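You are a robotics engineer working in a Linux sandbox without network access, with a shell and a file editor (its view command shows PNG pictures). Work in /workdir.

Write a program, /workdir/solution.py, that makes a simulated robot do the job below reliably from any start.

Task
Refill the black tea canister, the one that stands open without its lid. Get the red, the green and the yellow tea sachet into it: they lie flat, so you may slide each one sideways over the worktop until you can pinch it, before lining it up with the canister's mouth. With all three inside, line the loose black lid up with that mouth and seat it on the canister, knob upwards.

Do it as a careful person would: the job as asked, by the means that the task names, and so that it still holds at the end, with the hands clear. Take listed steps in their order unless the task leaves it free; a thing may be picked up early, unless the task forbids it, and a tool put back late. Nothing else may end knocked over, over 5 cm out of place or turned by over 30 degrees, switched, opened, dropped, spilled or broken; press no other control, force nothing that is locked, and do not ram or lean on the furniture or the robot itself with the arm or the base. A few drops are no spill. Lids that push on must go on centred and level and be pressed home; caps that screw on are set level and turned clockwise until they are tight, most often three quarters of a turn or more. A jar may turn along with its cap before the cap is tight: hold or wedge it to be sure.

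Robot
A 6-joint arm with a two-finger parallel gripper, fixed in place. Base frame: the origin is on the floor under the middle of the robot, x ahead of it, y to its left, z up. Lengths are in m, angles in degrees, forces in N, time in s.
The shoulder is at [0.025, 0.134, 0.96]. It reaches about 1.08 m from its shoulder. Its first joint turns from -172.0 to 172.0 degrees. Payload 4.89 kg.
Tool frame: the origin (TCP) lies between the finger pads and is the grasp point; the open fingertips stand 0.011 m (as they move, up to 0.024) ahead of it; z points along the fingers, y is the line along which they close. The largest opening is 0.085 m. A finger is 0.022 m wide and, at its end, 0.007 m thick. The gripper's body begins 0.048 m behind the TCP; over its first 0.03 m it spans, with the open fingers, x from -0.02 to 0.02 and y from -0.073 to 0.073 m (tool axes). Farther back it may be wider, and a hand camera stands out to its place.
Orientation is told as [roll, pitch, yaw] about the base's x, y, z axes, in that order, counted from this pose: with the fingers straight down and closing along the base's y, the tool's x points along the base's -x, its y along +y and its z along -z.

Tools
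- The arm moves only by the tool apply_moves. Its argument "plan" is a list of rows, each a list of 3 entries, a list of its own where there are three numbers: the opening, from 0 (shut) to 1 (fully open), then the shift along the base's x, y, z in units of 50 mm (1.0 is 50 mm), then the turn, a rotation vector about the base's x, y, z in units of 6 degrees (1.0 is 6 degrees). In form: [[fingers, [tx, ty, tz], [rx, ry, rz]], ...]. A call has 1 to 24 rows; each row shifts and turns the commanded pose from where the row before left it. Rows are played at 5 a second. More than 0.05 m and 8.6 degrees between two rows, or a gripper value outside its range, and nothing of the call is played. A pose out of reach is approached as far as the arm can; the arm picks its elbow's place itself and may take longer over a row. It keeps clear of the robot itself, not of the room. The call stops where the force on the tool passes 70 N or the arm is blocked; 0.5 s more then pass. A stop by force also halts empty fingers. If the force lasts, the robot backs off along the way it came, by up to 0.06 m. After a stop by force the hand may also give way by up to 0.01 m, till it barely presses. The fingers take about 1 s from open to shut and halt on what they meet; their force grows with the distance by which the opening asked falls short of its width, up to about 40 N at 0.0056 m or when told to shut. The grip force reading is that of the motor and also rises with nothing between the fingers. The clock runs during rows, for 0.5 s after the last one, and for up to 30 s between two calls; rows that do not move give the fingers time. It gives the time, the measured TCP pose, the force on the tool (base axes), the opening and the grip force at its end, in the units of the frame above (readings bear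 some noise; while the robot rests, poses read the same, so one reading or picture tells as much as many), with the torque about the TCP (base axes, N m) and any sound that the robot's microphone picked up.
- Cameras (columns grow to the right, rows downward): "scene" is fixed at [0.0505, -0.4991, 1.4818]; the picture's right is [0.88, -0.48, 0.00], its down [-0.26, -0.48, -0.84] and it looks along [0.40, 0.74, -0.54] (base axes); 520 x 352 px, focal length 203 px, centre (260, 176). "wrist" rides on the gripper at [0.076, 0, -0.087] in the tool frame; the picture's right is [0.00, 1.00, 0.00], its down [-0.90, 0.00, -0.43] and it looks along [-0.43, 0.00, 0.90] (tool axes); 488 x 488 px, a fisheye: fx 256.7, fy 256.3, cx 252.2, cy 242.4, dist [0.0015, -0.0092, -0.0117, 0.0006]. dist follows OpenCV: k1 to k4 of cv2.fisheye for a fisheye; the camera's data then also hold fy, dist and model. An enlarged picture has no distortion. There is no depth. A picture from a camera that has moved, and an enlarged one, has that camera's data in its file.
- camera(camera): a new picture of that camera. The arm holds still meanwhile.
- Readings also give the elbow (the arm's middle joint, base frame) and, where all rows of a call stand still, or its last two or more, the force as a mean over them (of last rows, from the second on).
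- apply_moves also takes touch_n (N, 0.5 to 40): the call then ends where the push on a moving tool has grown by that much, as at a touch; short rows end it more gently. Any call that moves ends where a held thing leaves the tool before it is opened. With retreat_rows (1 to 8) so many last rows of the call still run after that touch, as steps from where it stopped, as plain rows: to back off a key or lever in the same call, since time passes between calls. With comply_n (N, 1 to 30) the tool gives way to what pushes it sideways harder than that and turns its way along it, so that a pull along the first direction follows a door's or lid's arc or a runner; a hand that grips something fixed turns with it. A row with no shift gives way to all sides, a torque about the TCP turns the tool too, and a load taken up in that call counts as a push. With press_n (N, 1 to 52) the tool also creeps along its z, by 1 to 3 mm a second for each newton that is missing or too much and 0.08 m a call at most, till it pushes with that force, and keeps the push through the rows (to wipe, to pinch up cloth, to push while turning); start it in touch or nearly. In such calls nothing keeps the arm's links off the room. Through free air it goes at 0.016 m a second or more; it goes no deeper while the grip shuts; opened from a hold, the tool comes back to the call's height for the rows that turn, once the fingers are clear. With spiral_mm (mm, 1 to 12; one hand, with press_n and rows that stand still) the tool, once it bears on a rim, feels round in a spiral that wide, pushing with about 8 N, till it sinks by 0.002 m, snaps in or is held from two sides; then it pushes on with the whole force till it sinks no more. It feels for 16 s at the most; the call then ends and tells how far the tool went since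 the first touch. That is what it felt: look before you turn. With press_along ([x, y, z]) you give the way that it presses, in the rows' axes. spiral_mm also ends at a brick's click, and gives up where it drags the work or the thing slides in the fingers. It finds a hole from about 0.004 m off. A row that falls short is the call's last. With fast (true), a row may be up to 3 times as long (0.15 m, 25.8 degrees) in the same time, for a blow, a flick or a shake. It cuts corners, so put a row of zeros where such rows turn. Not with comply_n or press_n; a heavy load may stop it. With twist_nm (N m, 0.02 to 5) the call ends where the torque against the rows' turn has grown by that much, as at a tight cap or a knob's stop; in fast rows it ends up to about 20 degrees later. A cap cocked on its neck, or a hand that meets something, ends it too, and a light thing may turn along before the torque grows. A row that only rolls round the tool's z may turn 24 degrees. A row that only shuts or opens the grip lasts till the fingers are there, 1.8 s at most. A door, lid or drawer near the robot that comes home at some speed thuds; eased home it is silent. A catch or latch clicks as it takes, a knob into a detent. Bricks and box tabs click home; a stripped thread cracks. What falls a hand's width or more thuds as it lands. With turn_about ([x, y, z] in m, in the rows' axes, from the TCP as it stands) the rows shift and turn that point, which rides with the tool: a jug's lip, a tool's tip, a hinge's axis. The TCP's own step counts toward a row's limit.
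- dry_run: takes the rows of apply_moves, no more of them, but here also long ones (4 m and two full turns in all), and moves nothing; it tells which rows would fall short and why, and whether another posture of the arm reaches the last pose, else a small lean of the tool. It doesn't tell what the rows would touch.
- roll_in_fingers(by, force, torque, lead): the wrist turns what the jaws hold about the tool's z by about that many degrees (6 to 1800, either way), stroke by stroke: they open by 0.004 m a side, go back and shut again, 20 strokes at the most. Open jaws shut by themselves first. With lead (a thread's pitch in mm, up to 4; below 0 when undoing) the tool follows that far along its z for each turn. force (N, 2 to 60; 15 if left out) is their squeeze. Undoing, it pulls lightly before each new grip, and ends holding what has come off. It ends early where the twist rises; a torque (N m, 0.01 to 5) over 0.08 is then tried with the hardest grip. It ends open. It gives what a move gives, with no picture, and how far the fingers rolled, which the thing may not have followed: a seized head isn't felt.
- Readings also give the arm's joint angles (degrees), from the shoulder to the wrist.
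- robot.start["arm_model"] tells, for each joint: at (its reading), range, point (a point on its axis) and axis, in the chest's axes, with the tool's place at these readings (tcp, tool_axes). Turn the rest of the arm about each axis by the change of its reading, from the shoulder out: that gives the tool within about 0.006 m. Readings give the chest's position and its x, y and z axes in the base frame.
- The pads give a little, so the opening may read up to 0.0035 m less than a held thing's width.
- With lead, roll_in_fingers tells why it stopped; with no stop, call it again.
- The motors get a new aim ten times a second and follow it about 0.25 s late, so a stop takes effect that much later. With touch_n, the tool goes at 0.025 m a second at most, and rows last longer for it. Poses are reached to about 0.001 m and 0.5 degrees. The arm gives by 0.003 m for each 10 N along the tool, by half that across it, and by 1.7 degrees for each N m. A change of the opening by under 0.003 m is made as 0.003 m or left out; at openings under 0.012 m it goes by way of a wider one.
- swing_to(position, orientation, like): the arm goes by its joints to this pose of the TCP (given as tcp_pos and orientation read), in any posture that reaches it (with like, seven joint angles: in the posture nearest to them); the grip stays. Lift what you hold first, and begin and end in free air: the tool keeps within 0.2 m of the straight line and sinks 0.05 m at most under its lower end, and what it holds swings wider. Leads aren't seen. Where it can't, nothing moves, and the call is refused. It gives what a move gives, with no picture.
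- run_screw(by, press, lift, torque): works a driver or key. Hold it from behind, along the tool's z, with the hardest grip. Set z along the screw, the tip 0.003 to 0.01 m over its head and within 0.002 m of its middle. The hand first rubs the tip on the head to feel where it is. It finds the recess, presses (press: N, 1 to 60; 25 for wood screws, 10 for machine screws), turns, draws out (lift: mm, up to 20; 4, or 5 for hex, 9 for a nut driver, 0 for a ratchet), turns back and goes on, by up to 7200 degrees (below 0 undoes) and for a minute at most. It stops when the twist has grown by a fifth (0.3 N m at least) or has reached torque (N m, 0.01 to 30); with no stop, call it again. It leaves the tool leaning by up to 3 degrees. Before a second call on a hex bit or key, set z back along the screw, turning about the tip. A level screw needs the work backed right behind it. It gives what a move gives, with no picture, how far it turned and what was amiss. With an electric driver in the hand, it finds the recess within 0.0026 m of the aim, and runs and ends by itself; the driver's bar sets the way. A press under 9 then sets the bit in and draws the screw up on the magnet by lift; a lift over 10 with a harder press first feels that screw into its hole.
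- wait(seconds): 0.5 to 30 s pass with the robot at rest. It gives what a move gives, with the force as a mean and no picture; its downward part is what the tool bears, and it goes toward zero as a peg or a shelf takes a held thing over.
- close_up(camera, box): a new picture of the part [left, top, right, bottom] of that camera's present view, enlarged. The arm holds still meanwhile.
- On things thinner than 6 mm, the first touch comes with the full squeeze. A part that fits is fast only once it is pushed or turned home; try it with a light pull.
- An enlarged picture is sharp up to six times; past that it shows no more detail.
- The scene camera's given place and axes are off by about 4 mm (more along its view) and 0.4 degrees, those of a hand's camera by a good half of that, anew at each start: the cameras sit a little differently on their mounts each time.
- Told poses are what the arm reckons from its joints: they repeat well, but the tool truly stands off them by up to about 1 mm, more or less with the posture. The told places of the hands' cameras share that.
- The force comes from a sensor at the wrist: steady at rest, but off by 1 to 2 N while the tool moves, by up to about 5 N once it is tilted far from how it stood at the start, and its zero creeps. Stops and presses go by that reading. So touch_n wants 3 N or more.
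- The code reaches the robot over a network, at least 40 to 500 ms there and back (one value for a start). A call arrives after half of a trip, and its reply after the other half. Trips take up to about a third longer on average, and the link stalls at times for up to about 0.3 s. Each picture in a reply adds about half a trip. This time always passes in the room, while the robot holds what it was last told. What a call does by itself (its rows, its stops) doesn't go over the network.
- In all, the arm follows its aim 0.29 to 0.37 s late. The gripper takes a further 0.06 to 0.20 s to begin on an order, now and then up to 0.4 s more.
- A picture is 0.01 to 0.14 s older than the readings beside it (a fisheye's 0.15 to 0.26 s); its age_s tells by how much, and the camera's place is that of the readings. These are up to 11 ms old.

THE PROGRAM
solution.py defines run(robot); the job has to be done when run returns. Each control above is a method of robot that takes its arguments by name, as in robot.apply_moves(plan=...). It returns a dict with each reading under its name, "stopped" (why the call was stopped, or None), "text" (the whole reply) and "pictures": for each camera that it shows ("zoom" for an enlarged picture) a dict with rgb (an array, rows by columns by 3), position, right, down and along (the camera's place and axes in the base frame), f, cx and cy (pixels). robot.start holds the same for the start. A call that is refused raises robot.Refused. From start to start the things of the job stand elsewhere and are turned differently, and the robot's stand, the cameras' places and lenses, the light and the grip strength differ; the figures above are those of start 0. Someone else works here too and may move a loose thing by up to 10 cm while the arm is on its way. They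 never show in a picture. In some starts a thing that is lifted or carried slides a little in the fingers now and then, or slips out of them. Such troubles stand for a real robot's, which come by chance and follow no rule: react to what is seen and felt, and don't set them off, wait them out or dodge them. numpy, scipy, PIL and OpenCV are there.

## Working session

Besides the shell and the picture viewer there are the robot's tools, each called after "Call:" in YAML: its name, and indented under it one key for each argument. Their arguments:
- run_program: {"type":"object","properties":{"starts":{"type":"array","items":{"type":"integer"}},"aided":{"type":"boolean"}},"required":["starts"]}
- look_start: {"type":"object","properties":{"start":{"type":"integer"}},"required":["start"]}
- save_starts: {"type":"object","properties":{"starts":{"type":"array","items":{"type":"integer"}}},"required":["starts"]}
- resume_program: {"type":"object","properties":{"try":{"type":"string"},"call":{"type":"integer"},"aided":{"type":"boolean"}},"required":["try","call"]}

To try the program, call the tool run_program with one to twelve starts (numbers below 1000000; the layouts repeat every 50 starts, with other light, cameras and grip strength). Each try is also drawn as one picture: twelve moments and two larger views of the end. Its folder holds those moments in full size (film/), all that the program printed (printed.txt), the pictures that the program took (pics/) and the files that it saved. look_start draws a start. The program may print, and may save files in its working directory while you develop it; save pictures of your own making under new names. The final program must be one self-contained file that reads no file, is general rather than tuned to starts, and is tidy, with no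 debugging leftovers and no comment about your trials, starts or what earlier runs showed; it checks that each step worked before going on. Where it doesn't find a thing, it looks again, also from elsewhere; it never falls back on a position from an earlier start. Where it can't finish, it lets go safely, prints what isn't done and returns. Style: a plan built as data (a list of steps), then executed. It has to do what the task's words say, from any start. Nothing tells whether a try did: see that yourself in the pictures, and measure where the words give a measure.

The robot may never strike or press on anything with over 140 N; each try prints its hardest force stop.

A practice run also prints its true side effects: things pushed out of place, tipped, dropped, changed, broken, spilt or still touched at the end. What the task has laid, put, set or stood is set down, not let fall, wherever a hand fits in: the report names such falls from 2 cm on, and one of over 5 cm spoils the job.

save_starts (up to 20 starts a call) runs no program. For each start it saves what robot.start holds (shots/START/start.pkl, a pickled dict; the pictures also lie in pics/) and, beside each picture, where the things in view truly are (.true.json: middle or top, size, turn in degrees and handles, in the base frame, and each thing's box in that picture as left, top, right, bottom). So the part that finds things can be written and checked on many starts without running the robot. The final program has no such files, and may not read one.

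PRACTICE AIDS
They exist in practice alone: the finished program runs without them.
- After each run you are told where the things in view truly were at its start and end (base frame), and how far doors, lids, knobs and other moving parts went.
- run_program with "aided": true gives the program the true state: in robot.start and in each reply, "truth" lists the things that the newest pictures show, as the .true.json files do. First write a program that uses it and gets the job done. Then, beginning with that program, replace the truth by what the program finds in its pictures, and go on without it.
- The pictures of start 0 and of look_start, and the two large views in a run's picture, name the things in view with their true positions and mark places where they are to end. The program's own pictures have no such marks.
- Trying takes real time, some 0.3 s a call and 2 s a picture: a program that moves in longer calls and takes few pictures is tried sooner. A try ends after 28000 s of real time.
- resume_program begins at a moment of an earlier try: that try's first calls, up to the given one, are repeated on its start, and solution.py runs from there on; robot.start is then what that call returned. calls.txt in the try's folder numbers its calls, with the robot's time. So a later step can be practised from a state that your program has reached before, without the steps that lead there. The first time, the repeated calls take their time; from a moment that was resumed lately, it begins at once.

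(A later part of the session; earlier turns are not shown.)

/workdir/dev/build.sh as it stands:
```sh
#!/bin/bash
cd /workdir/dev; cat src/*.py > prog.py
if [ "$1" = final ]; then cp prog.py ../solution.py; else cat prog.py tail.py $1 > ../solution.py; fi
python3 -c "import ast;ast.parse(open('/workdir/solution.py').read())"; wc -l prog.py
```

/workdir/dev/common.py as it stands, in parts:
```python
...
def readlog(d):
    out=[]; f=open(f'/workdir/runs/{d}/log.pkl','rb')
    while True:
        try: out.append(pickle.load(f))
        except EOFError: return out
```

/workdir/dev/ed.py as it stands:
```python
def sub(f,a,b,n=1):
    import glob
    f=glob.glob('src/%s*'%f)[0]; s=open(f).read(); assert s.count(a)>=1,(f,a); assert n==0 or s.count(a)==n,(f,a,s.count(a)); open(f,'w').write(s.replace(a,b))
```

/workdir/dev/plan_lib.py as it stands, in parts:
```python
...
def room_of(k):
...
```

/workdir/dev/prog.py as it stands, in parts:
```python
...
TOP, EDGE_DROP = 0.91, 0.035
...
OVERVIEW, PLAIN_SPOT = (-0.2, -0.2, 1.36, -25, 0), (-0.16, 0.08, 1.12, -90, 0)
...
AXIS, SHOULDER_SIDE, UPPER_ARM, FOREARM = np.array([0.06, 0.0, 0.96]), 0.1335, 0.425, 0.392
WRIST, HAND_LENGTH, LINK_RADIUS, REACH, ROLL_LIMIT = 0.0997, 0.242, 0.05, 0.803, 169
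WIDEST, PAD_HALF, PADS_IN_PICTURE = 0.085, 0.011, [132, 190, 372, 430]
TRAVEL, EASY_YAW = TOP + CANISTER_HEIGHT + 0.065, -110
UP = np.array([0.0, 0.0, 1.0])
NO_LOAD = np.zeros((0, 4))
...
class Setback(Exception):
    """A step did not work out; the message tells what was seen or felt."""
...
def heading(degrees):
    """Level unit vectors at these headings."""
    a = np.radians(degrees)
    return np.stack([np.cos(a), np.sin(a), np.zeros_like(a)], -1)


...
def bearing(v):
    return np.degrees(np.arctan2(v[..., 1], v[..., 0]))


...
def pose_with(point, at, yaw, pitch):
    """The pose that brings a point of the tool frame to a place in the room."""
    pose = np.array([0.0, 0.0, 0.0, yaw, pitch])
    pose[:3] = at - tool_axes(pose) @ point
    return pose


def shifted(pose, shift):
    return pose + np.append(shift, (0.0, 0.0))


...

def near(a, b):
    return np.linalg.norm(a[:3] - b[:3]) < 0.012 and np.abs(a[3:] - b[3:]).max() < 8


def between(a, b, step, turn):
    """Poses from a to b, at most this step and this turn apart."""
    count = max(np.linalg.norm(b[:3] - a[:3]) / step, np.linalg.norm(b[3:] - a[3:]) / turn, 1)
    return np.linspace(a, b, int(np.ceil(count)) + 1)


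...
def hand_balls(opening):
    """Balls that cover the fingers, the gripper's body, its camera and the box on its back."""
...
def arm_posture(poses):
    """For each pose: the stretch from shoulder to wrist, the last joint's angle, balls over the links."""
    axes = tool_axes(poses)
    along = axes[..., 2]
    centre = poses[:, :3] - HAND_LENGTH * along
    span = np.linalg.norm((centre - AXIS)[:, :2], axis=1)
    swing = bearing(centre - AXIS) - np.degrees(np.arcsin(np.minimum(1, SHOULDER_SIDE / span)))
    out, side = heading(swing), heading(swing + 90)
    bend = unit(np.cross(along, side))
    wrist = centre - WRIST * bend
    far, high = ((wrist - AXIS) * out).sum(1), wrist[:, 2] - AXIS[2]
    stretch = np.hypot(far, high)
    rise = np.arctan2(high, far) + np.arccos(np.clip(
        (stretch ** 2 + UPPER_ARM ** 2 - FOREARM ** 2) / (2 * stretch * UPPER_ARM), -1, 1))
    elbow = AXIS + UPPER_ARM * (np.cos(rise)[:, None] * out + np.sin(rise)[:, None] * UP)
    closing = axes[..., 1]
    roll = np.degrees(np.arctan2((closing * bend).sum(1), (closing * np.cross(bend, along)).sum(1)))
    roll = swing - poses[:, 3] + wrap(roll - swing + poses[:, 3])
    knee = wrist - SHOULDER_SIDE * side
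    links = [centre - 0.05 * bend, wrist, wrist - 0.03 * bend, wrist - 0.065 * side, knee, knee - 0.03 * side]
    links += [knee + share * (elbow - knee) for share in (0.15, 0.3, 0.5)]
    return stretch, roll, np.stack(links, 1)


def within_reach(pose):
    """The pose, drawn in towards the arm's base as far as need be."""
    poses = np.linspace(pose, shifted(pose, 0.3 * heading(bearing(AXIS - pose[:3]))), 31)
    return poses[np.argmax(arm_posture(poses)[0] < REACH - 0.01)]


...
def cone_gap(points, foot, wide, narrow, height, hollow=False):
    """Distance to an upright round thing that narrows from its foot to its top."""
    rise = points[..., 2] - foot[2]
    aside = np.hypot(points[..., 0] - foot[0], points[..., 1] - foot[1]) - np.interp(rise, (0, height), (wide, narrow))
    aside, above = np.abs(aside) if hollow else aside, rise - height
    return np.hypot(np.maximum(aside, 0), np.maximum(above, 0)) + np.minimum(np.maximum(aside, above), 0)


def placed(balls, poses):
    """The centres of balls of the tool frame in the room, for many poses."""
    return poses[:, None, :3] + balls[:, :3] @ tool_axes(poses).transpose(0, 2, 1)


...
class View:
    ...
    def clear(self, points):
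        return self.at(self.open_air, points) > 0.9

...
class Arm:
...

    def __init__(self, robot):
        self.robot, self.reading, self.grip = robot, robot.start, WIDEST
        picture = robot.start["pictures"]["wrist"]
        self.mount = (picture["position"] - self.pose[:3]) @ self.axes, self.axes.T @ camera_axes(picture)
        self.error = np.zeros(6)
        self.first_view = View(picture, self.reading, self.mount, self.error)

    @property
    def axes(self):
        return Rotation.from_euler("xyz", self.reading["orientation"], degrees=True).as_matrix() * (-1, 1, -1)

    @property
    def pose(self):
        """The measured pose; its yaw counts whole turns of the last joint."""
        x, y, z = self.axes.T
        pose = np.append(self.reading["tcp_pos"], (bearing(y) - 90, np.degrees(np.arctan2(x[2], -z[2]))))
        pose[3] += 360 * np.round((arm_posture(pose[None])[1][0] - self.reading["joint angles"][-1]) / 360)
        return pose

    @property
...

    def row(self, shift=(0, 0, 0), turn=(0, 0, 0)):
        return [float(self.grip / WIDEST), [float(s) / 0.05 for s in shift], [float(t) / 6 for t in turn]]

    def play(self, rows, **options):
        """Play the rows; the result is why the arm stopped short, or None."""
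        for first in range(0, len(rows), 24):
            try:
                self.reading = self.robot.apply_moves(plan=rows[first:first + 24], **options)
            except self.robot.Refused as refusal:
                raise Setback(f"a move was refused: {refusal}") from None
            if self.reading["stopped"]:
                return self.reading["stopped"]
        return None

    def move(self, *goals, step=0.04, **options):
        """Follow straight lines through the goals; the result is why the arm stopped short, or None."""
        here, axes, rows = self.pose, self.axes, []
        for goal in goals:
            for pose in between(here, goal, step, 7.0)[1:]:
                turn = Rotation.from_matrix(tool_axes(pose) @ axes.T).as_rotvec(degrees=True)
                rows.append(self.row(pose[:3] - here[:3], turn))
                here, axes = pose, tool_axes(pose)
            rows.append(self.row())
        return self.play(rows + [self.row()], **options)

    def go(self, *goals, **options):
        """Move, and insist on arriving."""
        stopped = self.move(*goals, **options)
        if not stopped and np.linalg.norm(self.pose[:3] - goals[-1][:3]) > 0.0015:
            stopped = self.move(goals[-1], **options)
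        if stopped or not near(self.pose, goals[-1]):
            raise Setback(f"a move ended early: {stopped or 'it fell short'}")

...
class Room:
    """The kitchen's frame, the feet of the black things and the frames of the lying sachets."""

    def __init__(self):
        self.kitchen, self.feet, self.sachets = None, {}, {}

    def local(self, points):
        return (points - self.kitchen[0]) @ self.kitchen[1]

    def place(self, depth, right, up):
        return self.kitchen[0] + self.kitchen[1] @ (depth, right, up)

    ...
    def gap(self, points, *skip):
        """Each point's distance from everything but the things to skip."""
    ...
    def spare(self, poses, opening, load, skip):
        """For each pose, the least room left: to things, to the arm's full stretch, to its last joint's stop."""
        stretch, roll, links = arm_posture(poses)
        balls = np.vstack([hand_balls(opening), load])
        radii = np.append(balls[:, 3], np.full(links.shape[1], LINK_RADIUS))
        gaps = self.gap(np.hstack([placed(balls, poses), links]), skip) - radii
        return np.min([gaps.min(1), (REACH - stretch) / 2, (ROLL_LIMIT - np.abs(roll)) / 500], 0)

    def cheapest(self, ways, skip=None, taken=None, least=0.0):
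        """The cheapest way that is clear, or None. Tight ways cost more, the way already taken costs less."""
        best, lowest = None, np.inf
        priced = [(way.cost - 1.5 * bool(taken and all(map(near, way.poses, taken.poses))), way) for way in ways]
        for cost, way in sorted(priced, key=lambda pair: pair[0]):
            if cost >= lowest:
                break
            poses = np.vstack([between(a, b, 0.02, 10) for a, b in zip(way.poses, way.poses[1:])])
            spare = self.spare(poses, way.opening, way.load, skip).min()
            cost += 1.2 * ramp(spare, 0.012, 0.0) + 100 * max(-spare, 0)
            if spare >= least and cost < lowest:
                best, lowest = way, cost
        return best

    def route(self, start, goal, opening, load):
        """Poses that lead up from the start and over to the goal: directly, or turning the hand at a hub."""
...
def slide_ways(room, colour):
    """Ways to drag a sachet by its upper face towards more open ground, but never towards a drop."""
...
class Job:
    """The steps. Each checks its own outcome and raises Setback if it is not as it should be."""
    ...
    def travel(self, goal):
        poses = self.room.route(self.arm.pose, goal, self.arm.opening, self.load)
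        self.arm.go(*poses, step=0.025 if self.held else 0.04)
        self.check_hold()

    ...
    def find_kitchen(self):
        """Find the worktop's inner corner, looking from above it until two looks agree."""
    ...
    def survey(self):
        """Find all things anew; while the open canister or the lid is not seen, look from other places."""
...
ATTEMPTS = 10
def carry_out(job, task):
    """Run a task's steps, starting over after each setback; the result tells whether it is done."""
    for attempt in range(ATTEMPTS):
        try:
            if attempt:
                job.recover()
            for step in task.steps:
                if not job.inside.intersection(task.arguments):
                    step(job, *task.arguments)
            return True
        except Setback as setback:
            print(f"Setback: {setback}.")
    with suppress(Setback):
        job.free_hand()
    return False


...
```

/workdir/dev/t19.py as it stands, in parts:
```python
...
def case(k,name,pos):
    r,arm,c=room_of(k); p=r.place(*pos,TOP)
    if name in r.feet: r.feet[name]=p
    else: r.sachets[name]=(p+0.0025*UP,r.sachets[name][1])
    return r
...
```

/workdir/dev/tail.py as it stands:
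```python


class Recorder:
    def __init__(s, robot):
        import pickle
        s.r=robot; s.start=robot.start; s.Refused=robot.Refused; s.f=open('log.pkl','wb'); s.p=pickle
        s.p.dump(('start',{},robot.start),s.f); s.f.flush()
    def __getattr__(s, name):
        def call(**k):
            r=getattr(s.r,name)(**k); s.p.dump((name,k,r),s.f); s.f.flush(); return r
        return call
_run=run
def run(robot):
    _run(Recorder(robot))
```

```bash
cd /workdir/dev; cat plan_lib.py; for f in t18 t19 t20 t21 t22 t23 t24; do echo "== $f"; cat $f.py; done; nproc
```

```text
from common import load
import time,sys
exec(open('prog.py').read())
np.set_printoptions(precision=2,suppress=True,linewidth=200)
NM={'red':'black tea sachet','green':'green tea sachet','yellow':'camomile sachet'}
class Fake:
    def __init__(s,st): s.start=st
def room_of(k):
    s,T=load(k); arm=Arm(Fake(s)); r=Room(); (o,ax),c=find_corner(arm.first_view)
    ax=np.array([heading(45.),heading(-45.),UP]).T; l=o@ax; l[0]=0.53+0.05*round((l[0]-0.53)/0.05); l[1]=0.282+0.05*round((l[1]-0.28)/0.05); r.kitchen=(ax@l,ax)
    r.feet={'closed 1':r.place(0.47,0.02,TOP),'closed 2':r.place(0.48,0.17,TOP),'kettle':r.place(0.215,0.345,TOP)}
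    for a,b in(('canister','tea canister'),('lid','tea canister lid')):
        if b in T: r.feet[a]=np.append(T[b]['centre'][:2],TOP)
    for c_,n in NM.items():
        if n in T: r.sachets[c_]=(np.append(T[n]['centre'][:2],TOP+0.0025),Rotation.from_euler('z',T[n]['yaw'],degrees=True).as_matrix())
    return r,arm,c
def spare(r,w,skip):
    return r.spare(np.vstack([between(a,b,0.02,10) for a,b in zip(w.poses,w.poses[1:])]),w.opening,w.load,skip).min()*1000
def why(r,w,skip):
    poses=np.vstack([between(a,b,0.02,10) for a,b in zip(w.poses,w.poses[1:])])
    st,roll,links=arm_posture(poses); balls=np.vstack([hand_balls(w.opening),w.load]); rad=np.append(balls[:,3],np.full(links.shape[1],LINK_RADIUS))
    P=np.hstack([placed(balls,poses),links]); out={'reach':(REACH-st.max())/2,'roll':(ROLL_LIMIT-abs(roll).max())/500}
    for i,b in enumerate(FITTINGS): out[['wall','cup','sink','tap'][i]]=(box_gap(r.local(P),*b)-rad).min()
    for n,f in r.feet.items():
        if n!=skip: out[n]=min((cone_gap(r.local(P),r.local(f)+(a,b,0),*c)-rad).min() for a,b,*c in KEEP_OUT[n.split()[0]])
    for n,(o,ax) in r.sachets.items():
        if n!=skip: out[n]=(box_gap((P-o)@ax,-SACHET/2,SACHET/2)-0.002-rad).min()
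    return {k:round(float(v)*1000) for k,v in out.items() if v<0.004}
== t18
exec(open('plan_lib.py').read())
import copy
RAD={'canister':0.0685,'closed':0.0685,'lid':0.06,'kettle':0.095}
def ok(r,name,p):
    l=r.local(p); rad=RAD.get(name,0.042)
    if l[0]<rad*0.6 or l[0]>0.595-rad or l[1]<-0.342+rad: return False
    for n,f in r.feet.items():
        if n!=name and np.linalg.norm((f-p)[:2])<rad+RAD[kind(n)]+0.008: return False
    return all(np.linalg.norm((f[0]-p)[:2])>rad+0.045 for n,f in r.sachets.items() if n!=name)
def sim(r):
    out=[]
    for col in list(r.sachets):
        for n in range(6):
            w=r.cheapest(pinch_ways(r,col),col)
            if w: break
            s=r.cheapest(slide_ways(r,col),col)
            if s is None: out.append(f'{col} NOSLIDE {r.local(r.sachets[col][0])[:2]}'); break
            o,ax=r.sachets[col]; r.sachets[col]=(o+(s.poses[3]-s.poses[2])[:3]*0.85,ax); out.append(f'{col} slide')
        if not w: out.append(f'{col} NOPINCH'); r.sachets.pop(col); continue
        g=w.poses[2]; fr=in_hand(r.sachets.pop(col),g); ld=load_balls(col,fr)
        m=r.cheapest(mouth_ways(r,fr[0],ld,0.062,PITCHES,FOR_SACHET,g[3]))
        if m is None: out.append('NOMOUTH'); continue
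        try:
            P=r.route(shifted(g,0.03*UP),m.poses[0],0.062,ld); e=r.exposure(np.array(P+m.poses)[:,:3])-r.exposure(g[:3])
            if e>0.03: out.append(f'exp{e:.2f}')
        except Setback: out.append('NOROUTE')
    if 'lid' not in r.feet: return out
    for n in range(3):
        w=r.cheapest(knob_ways(r),'lid')
        if w is None: out.append(f'NOKNOB {r.local(r.feet["lid"])[:2]}'); break
        g=w.poses[2]; fr=in_hand((r.feet.pop('lid'),np.eye(3)),g); ld=load_balls('lid',fr)
        m=r.cheapest(mouth_ways(r,fr[0],ld,0.038,(g[4],),FOR_LID,g[3]))
        if m is None:
            t0=time.time(); m=r.cheapest(set_down_ways(r,fr[0],ld,g[4],g[3]))
            if m is None: out.append('NOSETDOWN'); break
            r.feet['lid']=np.append((m.poses[2][:3]+tool_axes(m.poses[2])@fr[0])[:2],TOP); out.append(f'relocate {r.local(r.feet["lid"])[:2]} {time.time()-t0:.1f}s'); done=False
        else: done=True
        try: r.route(shifted(g,0.03*UP),m.poses[0],0.038,ld)
        except Setback: out.append('lid NOROUTE')
        if done: break
    else: out.append('NOSEAT')
    return out
rng=np.random.default_rng(int(sys.argv[1]))
for k in range(int(sys.argv[1])%2,35,2):
    r0,arm,c=room_of(k)
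    if k==24: continue
    for name in (None,'canister','canister','lid','lid','red','green','yellow'):
        r=copy.deepcopy(r0)
        if name:
            if name not in r.feet and name not in r.sachets: continue
            p0=r.feet[name] if name in r.feet else r.sachets[name][0]
            for _ in range(100):
                p=p0+rng.uniform(0.05,0.1)*heading(rng.uniform(0,360))
                if ok(r,name,p): break
            else: continue
            if name in r.feet: r.feet[name]=p
            else: r.sachets[name]=(p,r.sachets[name][1])
        cl=r.local(r.feet['canister'])[:2]; out=sim(r)
        if out: print(k,name,'can',cl,f"d{np.linalg.norm((r.feet['canister']-AXIS)[:2]):.2f}",out,flush=True)
== t19
exec(open('t18.py').read().split('rng=')[0])
def case(k,name,pos):
    r,arm,c=room_of(k); p=r.place(*pos,TOP)
    if name in r.feet: r.feet[name]=p
    else: r.sachets[name]=(p+0.0025*UP,r.sachets[name][1])
    return r
if __name__=='__main__':
  for k,name,pos in ((4,'lid',(.11,.22)),(4,'lid',(.2,.18)),(6,'lid',(.17,.19)),(22,'lid',(.1,.22)),(30,'lid',(.18,.18)),(19,'lid',(.33,.01)),(31,'lid',(.19,.18)),(20,'canister',(.39,-.2)),(21,'canister',(.41,-.17)),(26,'canister',(.43,-.2)),(27,'canister',(.44,-.13)),(29,'canister',(.4,-.25)),(31,'canister',(.41,-.13)),(10,'canister',(.24,-.2)),(10,'yellow',(.4,-.1)),(17,'yellow',(.35,-.1))):
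    t0=time.time(); print(k,name,pos,sim(case(k,name,pos)),f'{time.time()-t0:.0f}s',flush=True)
== t20
exec(open('t19.py').read().split('if __na'+'me')[0])
for k,name,pos in ((20,'canister',(.39,-.2)),(21,'canister',(.41,-.17))):
    r=case(k,name,pos); r.sachets={}
    w=r.cheapest(knob_ways(r),'lid'); g=w.poses[2]; fr=in_hand((r.feet.pop('lid'),np.eye(3)),g); ld=load_balls('lid',fr)
    m=r.cheapest(mouth_ways(r,fr[0],ld,0.038,(g[4],),FOR_LID,g[3])); print(g,r.local(g[:3]),m.poses[0],r.local(m.poses[0][:3]),why(r,m,None))
    start=shifted(g,0.03*UP); goal=m.poses[0]
    for slant in (0,1):
        up=raised(start,TRAVEL,slant); print(slant,why(r,Way(0,[start,up],0.038,ld),None),why(r,Way(0,[up,goal],0.038,ld),None))
        for spot in HUBS:
            hub=r.place(*spot,max(min(up[2],goal[2]),TRAVEL)); P=[up,np.append(hub,up[3:]),np.append(hub,goal[3:]),goal]
            print('   ',spot,[why(r,Way(0,[a,b],0.038,ld),None) for a,b in zip(P,P[1:])])
== t21
exec(open('t19.py').read().split('if __na'+'me')[0])
def slides(r,col):
    out=f'{r.local(r.sachets[col][0])[:2]}'
    for n in range(6):
        t0=time.time(); w=r.cheapest(pinch_ways(r,col),col)
        if w: return out+f' pinch p{w.poses[2][4]:.0f} s{spare(r,w,col):.0f}'
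        t1=time.time(); s=r.cheapest(slide_ways(r,col),col)
        if s is None: return out+' NOSLIDE'
        o,ax=r.sachets[col]; r.sachets[col]=(o+(s.poses[3]-s.poses[2])[:3]*0.85,ax); out+=f' ({t1-t0:.1f}+{time.time()-t1:.1f}s p{s.poses[2][4]:.0f})>{r.local(r.sachets[col][0])[:2]}'
    return out+' NOPINCH'
for k,col,name,pos in ((10,'yellow',None,0),(29,'red',None,0),(10,'yellow','canister',(.24,-.2)),(10,'yellow','yellow',(.4,-.1)),(10,'yellow','yellow',(.36,-.18)),(10,'yellow','yellow',(.34,-.03)),(17,'yellow','yellow',(.35,-.1)),(18,'red','canister',(.13,-.22)),(3,'green','canister',(.25,-.2)),(9,'yellow','canister',(.24,-.11)),(31,'green','canister',(.31,-.13))):
    r=case(k,name,pos) if name else room_of(k)[0]
    for c in HUES:
        if c==col: break
        r.sachets.pop(c,None)
    print(k,'can',r.local(r.feet['canister'])[:2],slides(r,col),flush=True)
== t22
exec(open('peeks.py').read().split("if __na"+"me")[0])
import os,pickle
if not os.path.exists('peeks.pkl'):
    out=[]
    for d in sorted(glob.glob('../runs/0*_start*')):
        d=d.split('/')[-1]
        if not os.path.exists(f'../runs/{d}/log.pkl') or int(d[:3])<8 or 17<=int(d[:3])<=22: continue
        try:
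            for i,v,foot,ins,rgb in peeks(d):
                g=level_grid(foot+0.015*UP,0.08,0.0015).reshape(-1,3); r=np.linalg.norm((g-foot)[:,:2],axis=1)
                out.append((d,i,ins,r,np.stack([v.at(c,g) for c in cv2.split(v.rgb)],-1),topmost_colour(v,foot)))
        except Exception as e: print(d,repr(e)[:60])
    pickle.dump(out,open('peeks.pkl','wb'))
P=pickle.load(open('peeks.pkl','rb')); print(len(P))
res={}
for d,i,ins,r,rgb,old in P:
    glow=rgb[r<0.035].mean(0)-rgb[(r>0.055)&(r<0.08)].mean(0)
    hue=wrap(cv2.cvtColor(np.float32(glow-glow.min()+1e-3)[None,None],cv2.COLOR_RGB2HSV)[0,0,0])
    res.setdefault(ins[-1] if ins else None,[]).append((round(float(np.ptp(glow))*1000,1),round(float(hue)),d[1:3]+'_'+d[9:],old))
for k,v in res.items():
    v.sort(); print(k,len(v),'hue',np.percentile([x[1] for x in v],[0,5,50,95,100]),'old wrong',sum(x[3]!=k for x in v)); print('   ',v[:14])
== t23
from replay import *
def fit_leaning(view, colour, frame):
    (origin, axes), share = fit_sachet(view, colour, frame, (0.02, 0.02, 0.008, 0.2, 0.2, 0.3), (0.012, 0.006, 0.003))
    return (origin,axes), share
_ms=Job.measure_sachets
for d in ('026_start21','026_start3'):
    f=Fake(readlog(d))
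    def ms(s,view,c):
        known=s.room.sachets[c]; t=f.truth.get(NM[c])
        if t and (t['tilt']%180 or t['centre'][2]>0.914):
            fr,sh=fit_lying(view,c,known); f2,s2=fit_leaning(view,c,fr)
            print(f.i,c,t['tilt'],'eye z %.2f'%view.eye[2],'lying',round(sh,2),(fr[0]-t['centre'])*1000,round(wrap(bearing(fr[1][:,0])-t['yaw'],90)),'lean',round(s2,2),(f2[0]-t['centre'])*1000,round(wrap(bearing(f2[1][:,0])-t['yaw'],90)),'tilt %.0f'%np.degrees(np.arccos(abs(f2[1][2,2]))))
        return _ms(s,view,c)
    Job.measure_sachets=ms
    try: run(f)
    except End as e: print(e)
== t24
exec(open('plan_lib.py').read())
worst={}
for k in range(35):
    r,arm,c=room_of(k); here=None
    for aside in (0,-0.07,0.07):
        for j,spot in enumerate(SURVEY_SPOTS):
            d,t,u,yaw,p=np.add(spot,(-abs(aside),aside,0,0,0)); g=within_reach(pose_with(arm.mount[0],r.place(d,t,u),yaw+45,p))
            worst[aside,j]=min(worst.get((aside,j),99),round(spare(r,Way(0,[g,g],WIDEST,NO_LOAD),None)))
            if here is not None: r.route(here,g,WIDEST,NO_LOAD)
            here=g
print(worst)
2
```

```bash
cd /workdir/dev; cp -r src src_028; (python3 t18.py 0 > old0.txt 2>&1 &) ; sleep 2; cat > e1.py <<'E'
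from ed import sub
sub('10','''WRIST, HAND_LENGTH, LINK_RADIUS, REACH, ROLL_LIMIT = 0.0997, 0.242, 0.05, 0.803, 169
''','''WRIST, HAND_LENGTH, LINK_RADIUS, REACH, ROLL_LIMIT = 0.0997, 0.242, 0.065, 0.803, 169
# At these swings of the base the upper arm may rise so far before the elbow nears the robot's mast.
MAST_SWINGS, MAST_RISES = (25, 40), (120, 101)
''')
sub('20','''    """For each pose: the stretch from shoulder to wrist, the last joint's angle, balls over the links."""''',
'''    """For each pose: the slack left to the arm's own limits, the last joint's angle, balls over the links."""''')
sub('20','''    return stretch, roll, np.stack(links, 1)
''','''    slack = np.min([(REACH - stretch) / 2, (ROLL_LIMIT - np.abs(roll)) / 500,
                    (np.interp(swing, MAST_SWINGS, MAST_RISES) - np.degrees(rise)) / 200], 0)
    return slack, roll, np.stack(links, 1)
''')
sub('20','''    """The pose, drawn in towards the arm's base as far as need be."""
    poses = np.linspace(pose, shifted(pose, 0.3 * heading(bearing(AXIS - pose[:3]))), 31)
    return poses[np.argmax(arm_posture(poses)[0] < REACH - 0.01)]
''','''    """The pose, moved towards or away from the arm's base as far as need be."""
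    outward = heading(bearing(pose[:3] - AXIS))
    poses = np.array([shifted(pose, shift * outward) for shift in sorted(np.arange(-30, 11) / 100, key=abs)])
    return poses[np.argmax(arm_posture(poses)[0] > 0.005)]
''')
sub('20','''def near(a, b):
    return np.linalg.norm(a[:3] - b[:3]) < 0.012 and np.abs(a[3:] - b[3:]).max() < 8
''','''def near(a, b, distance=0.012, angle=8):
    return np.abs(a[3:] - b[3:]).max() < angle and np.linalg.norm(a[:3] - b[:3]) < distance
''')
sub('50','''        """For each pose, the least room left: to things, to the arm's full stretch, to its last joint's stop."""
        stretch, roll, links = arm_posture(poses)
''','''        """For each pose, the least room left to things and to the arm's own limits."""
        slack, _, links = arm_posture(poses)
''')
sub('50','''        return np.min([gaps.min(1), (REACH - stretch) / 2, (ROLL_LIMIT - np.abs(roll)) / 500], 0)
''','''        return np.minimum(gaps.min(1), slack)

    def price(self, way, taken):
        """A way's cost: less if it is the one already taken, more if it ends much like one that failed."""
        return (way.cost - 1.5 * bool(taken and all(map(near, way.poses, taken.poses)))
                + 2 * sum(near(way.poses[-1], pose, 0.08, 20) for pose in self.shunned))
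''')
sub('50','''        """The cheapest way that is clear, or None. Tight ways cost more, the way already taken costs less."""
        best, lowest = None, np.inf
        priced = [(way.cost - 1.5 * bool(taken and all(map(near, way.poses, taken.poses))), way) for way in ways]
        for cost, way in sorted(priced, key=lambda pair: pair[0]):
''','''        """The cheapest way that is clear, or None. Tight ways cost more."""
        best, lowest = None, np.inf
        for cost, way in sorted(((self.price(way, taken), way) for way in ways), key=lambda pair: pair[0]):
''')
sub('50','''    """The kitchen's frame, the feet of the black things and the frames of the lying sachets."""
''','''    """The kitchen's frame, the feet of the black things, the frames of the lying sachets, and poses that failed."""
''')
sub('50','''        self.kitchen, self.feet, self.sachets = None, {}, {}
''','''        self.kitchen, self.feet, self.sachets, self.shunned = None, {}, {}, []
''')
sub('40','''    def row(self''','''    @property
    def leaning(self):
        return "leant on" in self.reading["text"]

    def row(self''')
sub('40','''        for first in range(0, len(rows), 24):
            try:''','''        for first in range(0, len(rows), 24):
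            leant_before = self.leaning
            try:''')
sub('40','''            if self.reading["stopped"]:
                return''','''            if self.leaning and not leant_before:
                raise Setback("a link of the arm has met something")
            if self.reading["stopped"]:
                return''')
sub('70','''    for attempt in range(ATTEMPTS):
''','''    job.room.shunned.clear()
    for attempt in range(ATTEMPTS):
''')
sub('70','''            print(f"Setback: {setback}.")
''','''            print(f"Setback: {setback}.")
            job.room.shunned.append(job.arm.pose)
''')
E
python3 e1.py; ./build.sh; sed -i "s/st,roll,links=arm_posture(poses); balls/sl,roll,links=arm_posture(poses); balls/; s/out={'reach':(REACH-st.max())\/2,'roll':(ROLL_LIMIT-abs(roll).max())\/500}/out={'slack':sl.min()}/" plan_lib.py; timeout 550 python3 t18.py 0 > new0.txt 2>&1; wc -l old0.txt new0.txt
```

```text
1283 prog.py
  14 old0.txt
  15 new0.txt
  29 total
```

```bash
cd /workdir/dev; cat old0.txt; echo; cat new0.txt; pgrep -f t18; (timeout 560 python3 t18.py 1 > new1.txt 2>&1 &); timeout 560 python3 t19.py; python3 t24.py; sleep 100; cat new1.txt
```

```text
10 None can [ 0.2  -0.12] d0.70 ['yellow slide']
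10 canister can [ 0.24 -0.2 ] d0.72 ['yellow slide']
10 lid can [ 0.2  -0.12] d0.70 ['yellow slide']
10 lid can [ 0.2  -0.12] d0.70 ['yellow slide']
10 red can [ 0.2  -0.12] d0.70 ['yellow slide']
10 green can [ 0.2  -0.12] d0.70 ['yellow slide']
10 yellow can [ 0.2  -0.12] d0.70 ['yellow slide', 'yellow slide', 'yellow slide']
18 None can [ 0.08 -0.26] d0.61 ['exp0.04']
18 lid can [ 0.08 -0.26] d0.61 ['exp0.04']
18 lid can [ 0.08 -0.26] d0.61 ['exp0.04']
18 red can [ 0.08 -0.26] d0.61 ['exp0.03', 'exp0.04']
18 green can [ 0.08 -0.26] d0.61 ['exp0.04', 'exp0.04']
18 yellow can [ 0.08 -0.26] d0.61 ['exp0.04']
20 canister can [ 0.39 -0.2 ] d0.93 ['exp0.06']

10 None can [ 0.2  -0.12] d0.70 ['yellow slide']
10 canister can [ 0.24 -0.2 ] d0.72 ['yellow slide']
10 canister can [ 0.19 -0.05] d0.71 ['yellow slide']
10 lid can [ 0.2  -0.12] d0.70 ['yellow slide']
10 lid can [ 0.2  -0.12] d0.70 ['yellow slide']
10 red can [ 0.2  -0.12] d0.70 ['yellow slide']
10 green can [ 0.2  -0.12] d0.70 ['yellow slide']
10 yellow can [ 0.2  -0.12] d0.70 ['yellow NOSLIDE [ 0.4 -0.1]', 'yellow NOPINCH']
18 None can [ 0.08 -0.26] d0.61 ['exp0.04']
18 lid can [ 0.08 -0.26] d0.61 ['exp0.04']
18 lid can [ 0.08 -0.26] d0.61 ['exp0.04']
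18 red can [ 0.08 -0.26] d0.61 ['exp0.03', 'exp0.04']
18 green can [ 0.08 -0.26] d0.61 ['exp0.04', 'exp0.04']
18 yellow can [ 0.08 -0.26] d0.61 ['exp0.04']
20 canister can [ 0.39 -0.2 ] d0.93 ['exp0.06']
4 lid (0.11, 0.22) [] 4s
4 lid (0.2, 0.18) [] 4s
6 lid (0.17, 0.19) [] 7s
22 lid (0.1, 0.22) [] 3s
30 lid (0.18, 0.18) [] 4s
19 lid (0.33, 0.01) [] 3s
31 lid (0.19, 0.18) [] 7s
20 canister (0.39, -0.2) ['exp0.06', 'exp0.06'] 8s
21 canister (0.41, -0.17) [] 7s
26 canister (0.43, -0.2) [] 6s
27 canister (0.44, -0.13) [] 6s
29 canister (0.4, -0.25) [] 7s
31 canister (0.41, -0.13) [] 5s
10 canister (0.24, -0.2) ['yellow slide'] 11s
10 yellow (0.4, -0.1) ['yellow NOSLIDE [ 0.4 -0.1]', 'yellow NOPINCH'] 37s
17 yellow (0.35, -0.1) ['yellow slide'] 13s
{(0, 0): 5, (0, 1): 5, (0, 2): 18, (-0.07, 0): 24, (-0.07, 1): 22, (-0.07, 2): 39, (0.07, 0): 5, (0.07, 1): 9, (0.07, 2): 48}
13 canister can [ 0.11 -0.06] d0.73 ['yellow slide']
13 red can [ 0.16 -0.09] d0.77 ['red slide']
17 yellow can [ 0.31 -0.22] d0.89 ['yellow slide']
```

```bash
cd /workdir/dev; cat > t35.py <<'E'
from common import *
import prog as P, os
np.set_printoptions(precision=3,suppress=True,linewidth=200)
best=np.full(9,9.); who=['']*9
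for d in sorted(os.listdir('../runs')):
    try: L=readlog(d)
    except Exception: continue
    can=None
    for i,(n,k,r) in enumerate(L):
        for t in r.get('truth') or []:
            if t['name']=='tea canister': can=np.array([*t['centre'][:2],0.91])
        if can is None or 'tcp_pos' not in r or abs(r['orientation'][0])>3: continue
        pose=np.array([*r['tcp_pos'],r['orientation'][2],r['orientation'][1]])
        g=P.cone_gap(P.arm_posture(pose[None])[2][0],can,0.0685,0.0586,0.145)
        for j in range(9):
            if g[j]<best[j]: best[j]=g[j]; who[j]=(d,i,pose[3:])
for b,w in zip(best,who): print(round(b,3),w)
E
python3 t35.py; cat > t36.py <<'E'
exec(open('t19.py').read().split('if __na'+'me')[0])
for rad in ([.05]*9,[.05]*3+[.065]*6,[.05]*4+[.065]*5):
  r=case(10,'yellow',(.4,-.1)); r.sachets={'yellow':r.sachets['yellow']}
  LINK_RADIUS=np.array(rad)
  s=r.cheapest(slide_ways(r,'yellow'),'yellow')
  if s is None: print('none'); continue
  print(s.poses[2],s.poses[3]); print(1000*np.min([r.gap(arm_posture(p[None])[2][0],'yellow') for p in s.poses],0))
E
python3 t36.py
```

```text
0.1 ('026_start3', 62, array([-140.1,   24.2]))
0.098 ('026_start3', 62, array([-140.1,   24.2]))
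0.094 ('014_start13', 142, array([-135.1,   30. ]))
0.085 ('023_start10', 56, array([-45.1, -30.1]))
0.085 ('023_start10', 56, array([-45.1, -30.1]))
0.085 ('023_start10', 56, array([-45.1, -30.1]))
0.098 ('023_start10', 56, array([-45.1, -30.1]))
0.12 ('023_start10', 56, array([-45.1, -30.1]))
0.177 ('023_start10', 56, array([-45.1, -30.1]))
[  0.8    0.52   0.95 -15.   -30.  ] [  0.75   0.55   0.95 -15.   -30.  ]
[100.49  73.24  61.98  58.78  58.78  59.01  71.96  89.34 143.98]
[   0.79    0.52    0.95 -105.     30.  ] [   0.79    0.46    0.95 -105.     30.  ]
[ 80.86  63.47  53.96  78.52 130.5  157.25 141.86 167.47 216.85]
[   0.78    0.53    0.95 -105.     30.  ] [   0.73    0.56    0.95 -105.     30.  ]
[ 77.7   60.44  50.02  60.44  85.42 108.48 113.58 153.09 211.15]
```

```bash
cd /workdir/dev; cat > exp8.py <<'E'

def run(robot):
    global LINK_RADIUS
    job=Job(robot); arm=job.arm; room=job.room
    job.find_kitchen(); job.survey()
    np.set_printoptions(precision=3,suppress=True,linewidth=200)
    def can():
        return next(np.array([*t['centre'][:2],TOP]) for t in arm.robot.camera(camera='scene')['truth'] if t['name']=='tea canister')
    for k in (0,1,2,3,4,5,6):
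      for sign in (1,-1):
        foot=room.feet['canister']=can(); best=(-1,None)
        for yaw,pitch,b in product(np.arange(-200,200,20.),sign*np.array([45,55,65,75.]),np.arange(0,360,45.)):
            pose=np.array([*foot[:2],1.0,yaw,pitch]); target=foot+0.057*heading(b)+(0.145+0.04)*UP
            for _ in range(4): pose[:3]+=target-arm_posture(pose[None])[2][0,k]
            sl,_,links=arm_posture(pose[None]); g=cone_gap(links[0],foot,0.0685,0.0586,0.145)
            if abs(g[k]-0.04)>0.002 or sl[0]<0.01: continue
            balls=hand_balls(WIDEST); pts=placed(balls,pose[None])[0]
            if (pts[:,2]-balls[:,3]).min()<TOP+0.01 or (room.gap(pts)-balls[:,3]).min()<0.012 or room.gap(links[0],'canister').min()<0.08: continue
            hi=shifted(pose,0.16*UP)
            if room.spare(hi[None],WIDEST,NO_LOAD,None)[0]<0.005: continue
            sc=np.sort(np.delete(g,k))[:3].sum()
            if sc>best[0]: best=sc,pose
        if best[1] is None: print(k,sign,'no pose'); continue
        pose=best[1]
        try:
            job.travel(shifted(pose,0.16*UP)); arm.go(shifted(pose,0.04*UP))
            for up in np.arange(0.038,-0.003,-0.002):
                if arm.move(shifted(pose,up*UP),touch_n=4): print('force'); break
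            what='free'
        except Setback as s: what=str(s)+str([x for x in arm.reading if 'leant' in x])
        print(k,pose[3:],what,cone_gap(arm_posture(arm.pose[None])[2][0],foot,0.0685,0.0586,0.145))
        arm.move(shifted(arm.pose,0.15*UP))
E
./build.sh exp8.py
```

```text
1283 prog.py
```

Call:
run_program:
  starts: [3]
  aided: true

```text
start 3: the program crashed; ended at 38 s after 18 calls; force stops 0; side effects: none; picture: runs/030_start3/film.png
truly, at the start (base frame, m): black tea sachet middle [0.594, 0.326, 0.912], turned -143.0 degrees; tea canister middle [0.652, 0.451, 0.982], turned -45.0 degrees; green tea sachet middle [0.53, 0.506, 0.912], turned 130.0 degrees; camomile sachet middle [0.773, 0.379, 0.912], turned -96.0 degrees; tea canister lid middle [0.834, 0.21, 0.934], turned -47.0 degrees
truly, at the end (base frame, m): black tea sachet middle [0.594, 0.326, 0.912], turned -143.0 degrees; tea canister middle [0.652, 0.451, 0.982], turned -45.0 degrees; green tea sachet middle [0.53, 0.506, 0.912], turned 130.0 degrees; camomile sachet middle [0.773, 0.379, 0.912], turned -96.0 degrees; tea canister lid middle [0.834, 0.21, 0.934], turned -47.0 degrees
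truly, parts that move: kettle lid turns from 0 (shut) to 82 (open) degrees: -0 at the start, -0 to -0 on the way, -0 at the end; kettle switch turns from 0 (shut) to 14 (open) degrees: 0 at the start, 0 to 0 on the way, 0 at the end
0 [140.  65.] a move ended early: it fell short[] [0.315 0.339 0.355 0.321 0.312 0.312 0.359 0.409 0.478]
0 [-40. -65.] a move was refused: row 1 steps farther than a row can; nothing moved[] [0.417 0.455 0.478 0.454 0.456 0.459 0.419 0.39  0.365]
Traceback (most recent call last):
  File "solution.py", line 1329, in run
    arm.move(shifted(arm.pose,0.15*UP))
    ~~~~~~~~^^^^^^^^^^^^^^^^^^^^^^^^^^^
  File "solution.py", line 580, in move
    return self.play(rows + [self.row()], **options)
           ~~~~~~~~~^^^^^^^^^^^^^^^^^^^^^^^^^^^^^^^^
  File "solution.py", line 564, in play
    raise Setback(f"a move was refused: {refusal}") from None
<run_path>.Setback: a move was refused: row 1 steps farther than a row can; nothing moved
```

```bash
cd /workdir/dev; cat ../runs/030_start3/calls.txt | tail -8; ls ../runs/030_start3; tail -5 ../runs/030_start3/printed.txt
```

```text
9 18.1 s camera
10 26.3 s apply_moves
11 28.5 s apply_moves
12 29.4 s apply_moves
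13 31.3 s apply_moves
14 31.4 s camera
15 35.5 s apply_moves
16 38.3 s apply_moves
calls.txt
film
film.png
pics
printed.txt
solution.py
    return self.play(rows + [self.row()], **options)
           ~~~~~~~~~^^^^^^^^^^^^^^^^^^^^^^^^^^^^^^^^
  File "solution.py", line 564, in play
    raise Setback(f"a move was refused: {refusal}") from None
<run_path>.Setback: a move was refused: row 1 steps farther than a row can; nothing moved
```

```bash
cd /workdir/dev; python3 - <<'E'
from ed import sub
sub('40','''                rows.append(self.row(pose[:3] - here[:3], turn))
''','''                parts = int(np.linalg.norm(turn) // 8) + 1
                rows += [self.row((pose[:3] - here[:3]) / parts, turn / parts)] * parts
''')
s=open('exp8.py').read()
s=s.replace("job=Job(robot);","job=Job(Recorder(robot));").replace("what=str(s)+str([x for x in arm.reading if 'leant' in x])","what=str(s)+str([x for x in arm.reading['text'].split('\\n') if 'leant' in x or 'reach' in x or 'joint a' in x])")
s=s.replace("[45,55,65,75.]","[45,52,60.]")
open('exp8.py','w').write(s)
E
./build.sh exp8.py
```

```text
1284 prog.py
```

Call:
run_program:
  starts: [3]
  aided: true

```text
start 3: the program ran to its end; ended at 401 s after 214 calls; force stops 0; side effects: none; picture: runs/031_start3/film.png
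truly, at the start (base frame, m): black tea sachet middle [0.594, 0.326, 0.912], turned -143.0 degrees; tea canister middle [0.652, 0.451, 0.982], turned -45.0 degrees; green tea sachet middle [0.53, 0.506, 0.912], turned 130.0 degrees; camomile sachet middle [0.773, 0.379, 0.912], turned -96.0 degrees; tea canister lid middle [0.834, 0.21, 0.934], turned -47.0 degrees
truly, at the end (base frame, m): black tea sachet middle [0.594, 0.326, 0.912], turned -143.0 degrees; tea canister middle [0.652, 0.454, 0.982], turned -47.0 degrees; green tea sachet middle [0.53, 0.506, 0.912], turned 130.0 degrees; camomile sachet middle [0.773, 0.379, 0.912], turned -96.0 degrees; tea canister lid middle [0.834, 0.21, 0.934], turned -47.0 degrees; sugar canister lid middle [0.954, 0.531, 1.071], turned -45.0 degrees; air freshener middle [0.816, 0.923, 1.134], turned -45.0 degrees; sugar canister middle [0.954, 0.531, 0.982], turned -45.0 degrees; coffee canister lid middle [1.068, 0.432, 1.071], turned -45.0 degrees
truly, parts that move: kettle lid turns from 0 (shut) to 82 (open) degrees: -0 at the start, -0 to -0 on the way, -0 at the end; kettle switch turns from 0 (shut) to 14 (open) degrees: 0 at the start, 0 to 0 on the way, 0 at the end
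0 [140.  52.] a link of the arm has met something['joint angles: [22.7, 50.3, 0.0, 58.7, 139.5, 134.3, -130.1]', 'the forearm leant on something, up to 11 N'] [0.074 0.049 0.036 0.079 0.139 0.167 0.16  0.192 0.248]
0 [-40. -52.] a link of the arm has met something['joint angles: [22.9, 50.6, 0.0, 58.0, 138.8, 134.9, 50.8]', 'the forearm leant on something, up to 10 N'] [0.076 0.051 0.038 0.079 0.138 0.166 0.158 0.191 0.247]
1 [180.  52.] a link of the arm has met something['joint angles: [25.4, 46.6, 0.0, 64.6, 160.8, 109.6, -163.7]', 'the forearm leant on something, up to 9 N'] [0.093 0.055 0.037 0.069 0.117 0.143 0.15  0.192 0.256]
1 [-20. -60.] a link of the arm has met something['joint angles: [22.9, 49.7, 0.0, 58.0, 160.0, 126.2, 24.5]', 'the forearm leant on something, up to 16 N'] [0.101 0.061 0.038 0.087 0.143 0.17  0.164 0.197 0.253]
2 [120.  52.] free [0.054 0.043 0.038 0.074 0.135 0.164 0.147 0.173 0.223]
2 [-60. -52.] a link of the arm has met something['joint angles: [22.9, 55.4, 0.0, 49.9, 114.5, 141.5, 78.7]', 'the forearm leant on something, up to 5 N'] [0.054 0.043 0.039 0.073 0.135 0.163 0.146 0.172 0.222]
3 [-120.   45.] a link of the arm has met something['joint angles: [34.5, 49.6, 0.0, 58.1, 149.7, 72.3, 161.6]', 'the forearm leant on something, up to 6 N'] [0.103 0.079 0.074 0.061 0.061 0.065 0.094 0.142 0.215]
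3 [ 60. -45.] a link of the arm has met something['joint angles: [34.6, 49.7, 0.0, 58.1, 149.8, 72.5, -18.7]', 'the forearm leant on something, up to 13 N'] [0.102 0.078 0.073 0.06  0.061 0.064 0.093 0.142 0.214]
4 [180.  60.] a link of the arm has met something['joint angles: [40.1, 50.2, 0.0, 57.1, 160.2, 124.1, -157.2]', 'the forearm leant on something, up to 12 N'] [0.151 0.132 0.128 0.083 0.062 0.062 0.092 0.14  0.212]
4 [  0. -60.] a link of the arm has met something['joint angles: [40.2, 50.2, 0.0, 56.9, 160.0, 124.2, 23.3]', 'the forearm leant on something, up to 6 N'] [0.152 0.133 0.129 0.084 0.062 0.062 0.093 0.14  0.212]
5 [180.  60.] a link of the arm has met something['joint angles: [42.8, 50.4, 0.0, 57.6, 159.9, 126.2, -155.1]', 'the forearm leant on something, up to 5 N'] [0.172 0.158 0.156 0.101 0.059 0.055 0.095 0.142 0.213]
5 [  0. -60.] a link of the arm has met something['joint angles: [42.8, 50.5, 0.0, 57.4, 159.7, 126.1, 24.9]', 'the forearm leant on something, up to 5 N'] [0.172 0.158 0.156 0.101 0.059 0.055 0.095 0.143 0.213]
6 1 no pose
6 -1 no pose
```

```bash
cd /workdir/dev; python3 - <<'E'
from ed import sub
sub('10','''WRIST, HAND_LENGTH, LINK_RADIUS, REACH, ROLL_LIMIT = 0.0997, 0.242, 0.065, 0.803, 169
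''','''WRIST, HAND_LENGTH, REACH, ROLL_LIMIT = 0.0997, 0.242, 0.803, 169
LINK_RADII = (0.047, 0.045, 0.043, 0.055, 0.066, 0.06, 0.064, 0.064, 0.064)  # from the wrist to the forearm
''')
sub('50','np.full(links.shape[1], LINK_RADIUS)','LINK_RADII')
E
sed -i 's/np.full(links.shape\[1\],LINK_RADIUS)/LINK_RADII/' plan_lib.py; ./build.sh; (python3 t21.py > t21.txt 2>&1 &); python3 t19.py; cat t21.txt
cat > t37.py <<'E'
exec(open('plan_lib.py').read())
# first moves from many start poses to the overview, for all known stands
seen=set(); worst=[]
for k in range(35):
    r,arm,c=room_of(k); r.feet={}; r.sachets={}
    key=tuple(np.round(r.kitchen[0][:2],2))
    if key in seen: continue
    seen.add(key)
    g=within_reach(pose_with(arm.mount[0],r.place(*OVERVIEW[:3]),OVERVIEW[3]+45,0)); res=[]
    for b in (-20,0,30,50,65,75,85,95):
        for z in (1.245,1.3,1.36):
            s=np.append(0.388*heading(b)[:2],(z,0,0))
            try:
                P=r.route(s,g,WIDEST,NO_LOAD); poses=np.vstack([between(a,b_,0.01,10) for a,b_ in zip([s]+P,P)])
                sl=arm_posture(poses)[0]; res.append(f'{len(P)}:{sl[0]*1000:.0f}/{sl.min()*1000:.0f}')
            except Setback: res.append('NOROUTE')
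    print(key,g,' '.join(res[9:]), 'NOROUTE' in res)
E
python3 t37.py
```

```text
1285 prog.py
4 lid (0.11, 0.22) [] 4s
4 lid (0.2, 0.18) [] 5s
6 lid (0.17, 0.19) [] 5s
22 lid (0.1, 0.22) [] 3s
30 lid (0.18, 0.18) [] 4s
19 lid (0.33, 0.01) [] 3s
31 lid (0.19, 0.18) [] 5s
20 canister (0.39, -0.2) ['exp0.06', 'exp0.06'] 5s
21 canister (0.41, -0.17) [] 4s
26 canister (0.43, -0.2) [] 4s
27 canister (0.44, -0.13) [] 7s
29 canister (0.4, -0.25) [] 7s
31 canister (0.41, -0.13) [] 5s
10 canister (0.24, -0.2) ['yellow slide'] 11s
10 yellow (0.4, -0.1) ['yellow slide', 'yellow slide', 'yellow slide'] 34s
17 yellow (0.35, -0.1) ['yellow slide'] 11s
10 can [ 0.2  -0.12] [ 0.33 -0.12] (2.1+9.2s p-30)>[ 0.32 -0.17] pinch p-12 s0
29 can [ 0.31 -0.27] [ 0.3  -0.13] (3.1+3.7s p30)>[ 0.25 -0.15] pinch p-24 s2
10 can [ 0.24 -0.2 ] [ 0.33 -0.12] (2.0+4.5s p45)>[ 0.29 -0.08] pinch p12 s1
10 can [ 0.2  -0.12] [ 0.4 -0.1] (2.0+13.9s p30)>[ 0.39 -0.15] (2.4+9.7s p30)>[ 0.37 -0.2 ] (2.0+2.9s p-15)>[ 0.34 -0.23] pinch p-12 s16
10 can [ 0.2  -0.12] [ 0.36 -0.18] (2.1+3.7s p-15)>[ 0.35 -0.23] pinch p-12 s14
10 can [ 0.2  -0.12] [ 0.34 -0.03] (2.1+2.7s p30)>[ 0.29 -0.02] pinch p12 s4
17 can [ 0.31 -0.22] [ 0.35 -0.1 ] (2.1+5.7s p45)>[ 0.31 -0.06] pinch p24 s13
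18 can [ 0.13 -0.22] [ 0.21 -0.3 ] pinch p-12 s5
3 can [ 0.25 -0.2 ] [ 0.15 -0.27] pinch p-12 s17
9 can [ 0.24 -0.11] [0.28 0.01] pinch p12 s1
31 can [ 0.31 -0.13] [ 0.21 -0.2 ] pinch p-12 s13
(np.float64(0.64), np.float64(0.18)) [ 0.43  0.2   1.27 20.    0.  ] 2:-14/-14 2:0/0 2:22/22 4:-34/-34 4:-20/-20 4:1/1 4:-27/-27 4:-14/-14 4:8/8 4:-20/-20 4:-7/-7 4:15/13 4:-13/-13 4:0/-2 4:22/12 False
(np.float64(0.64), np.float64(0.25)) [ 0.43  0.27  1.27 20.    0.  ] 2:-14/-14 2:0/0 2:22/22 2:-34/-34 2:-20/-21 4:1/1 4:-27/-27 4:-14/-14 4:8/8 4:-20/-20 4:-7/-7 4:15/13 4:-13/-13 4:0/-0 4:22/12 False
(np.float64(0.68), np.float64(0.21)) [ 0.47  0.24  1.27 20.    0.  ] 2:-14/-14 2:0/0 2:22/22 2:-34/-35 2:-20/-22 4:1/1 4:-27/-27 4:-14/-14 4:8/8 4:-20/-21 4:-7/-8 4:15/15 4:-13/-13 4:0/-2 4:22/16 False
(np.float64(0.61), np.float64(0.21)) [ 0.4   0.24  1.27 20.    0.  ] 2:-14/-14 2:0/0 2:22/22 2:-34/-37 4:-20/-20 4:1/1 4:-27/-27 4:-14/-14 4:8/7 4:-20/-21 4:-7/-8 4:15/15 4:-13/-14 4:0/0 4:22/16 False
(np.float64(0.57), np.float64(0.18)) [ 0.36  0.2   1.27 20.    0.  ] 2:-14/-14 2:0/0 2:22/22 4:-34/-34 4:-20/-20 4:1/1 4:-27/-27 4:-14/-14 4:8/8 4:-20/-20 4:-7/-7 4:15/13 4:-13/-14 4:0/0 4:22/12 False
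(np.float64(0.61), np.float64(0.14)) [ 0.4   0.17  1.27 20.    0.  ] 2:-14/-14 2:0/0 2:22/22 4:-34/-34 4:-20/-20 4:1/1 4:-27/-27 4:-14/-14 4:8/8 4:-20/-21 4:-7/-7 4:15/14 4:-13/-14 4:0/-1 4:22/13 False
(np.float64(0.68), np.float64(0.14)) [ 0.47  0.17  1.27 20.    0.  ] 2:-14/-14 2:0/0 2:22/22 4:-34/-34 4:-20/-20 4:1/1 4:-27/-28 4:-14/-15 4:8/8 4:-20/-21 4:-7/-7 4:15/14 4:-13/-15 NOROUTE 4:22/13 True
(np.float64(0.5), np.float64(0.25)) [ 0.29  0.27  1.27 20.    0.  ] 2:-14/-14 2:0/0 2:22/22 4:-34/-34 4:-20/-20 4:1/1 4:-27/-27 4:-14/-14 4:8/8 4:-20/-20 4:-7/-7 4:15/15 4:-13/-13 4:0/0 4:22/20 False
(np.float64(0.72), np.float64(0.18)) [ 0.5   0.2   1.27 20.    0.  ] 2:-14/-14 2:0/0 2:22/22 2:-34/-36 4:-20/-20 4:1/1 4:-27/-27 4:-14/-14 4:8/6 4:-20/-20 4:-7/-7 4:15/13 4:-13/-15 4:0/-2 4:22/12 False
```

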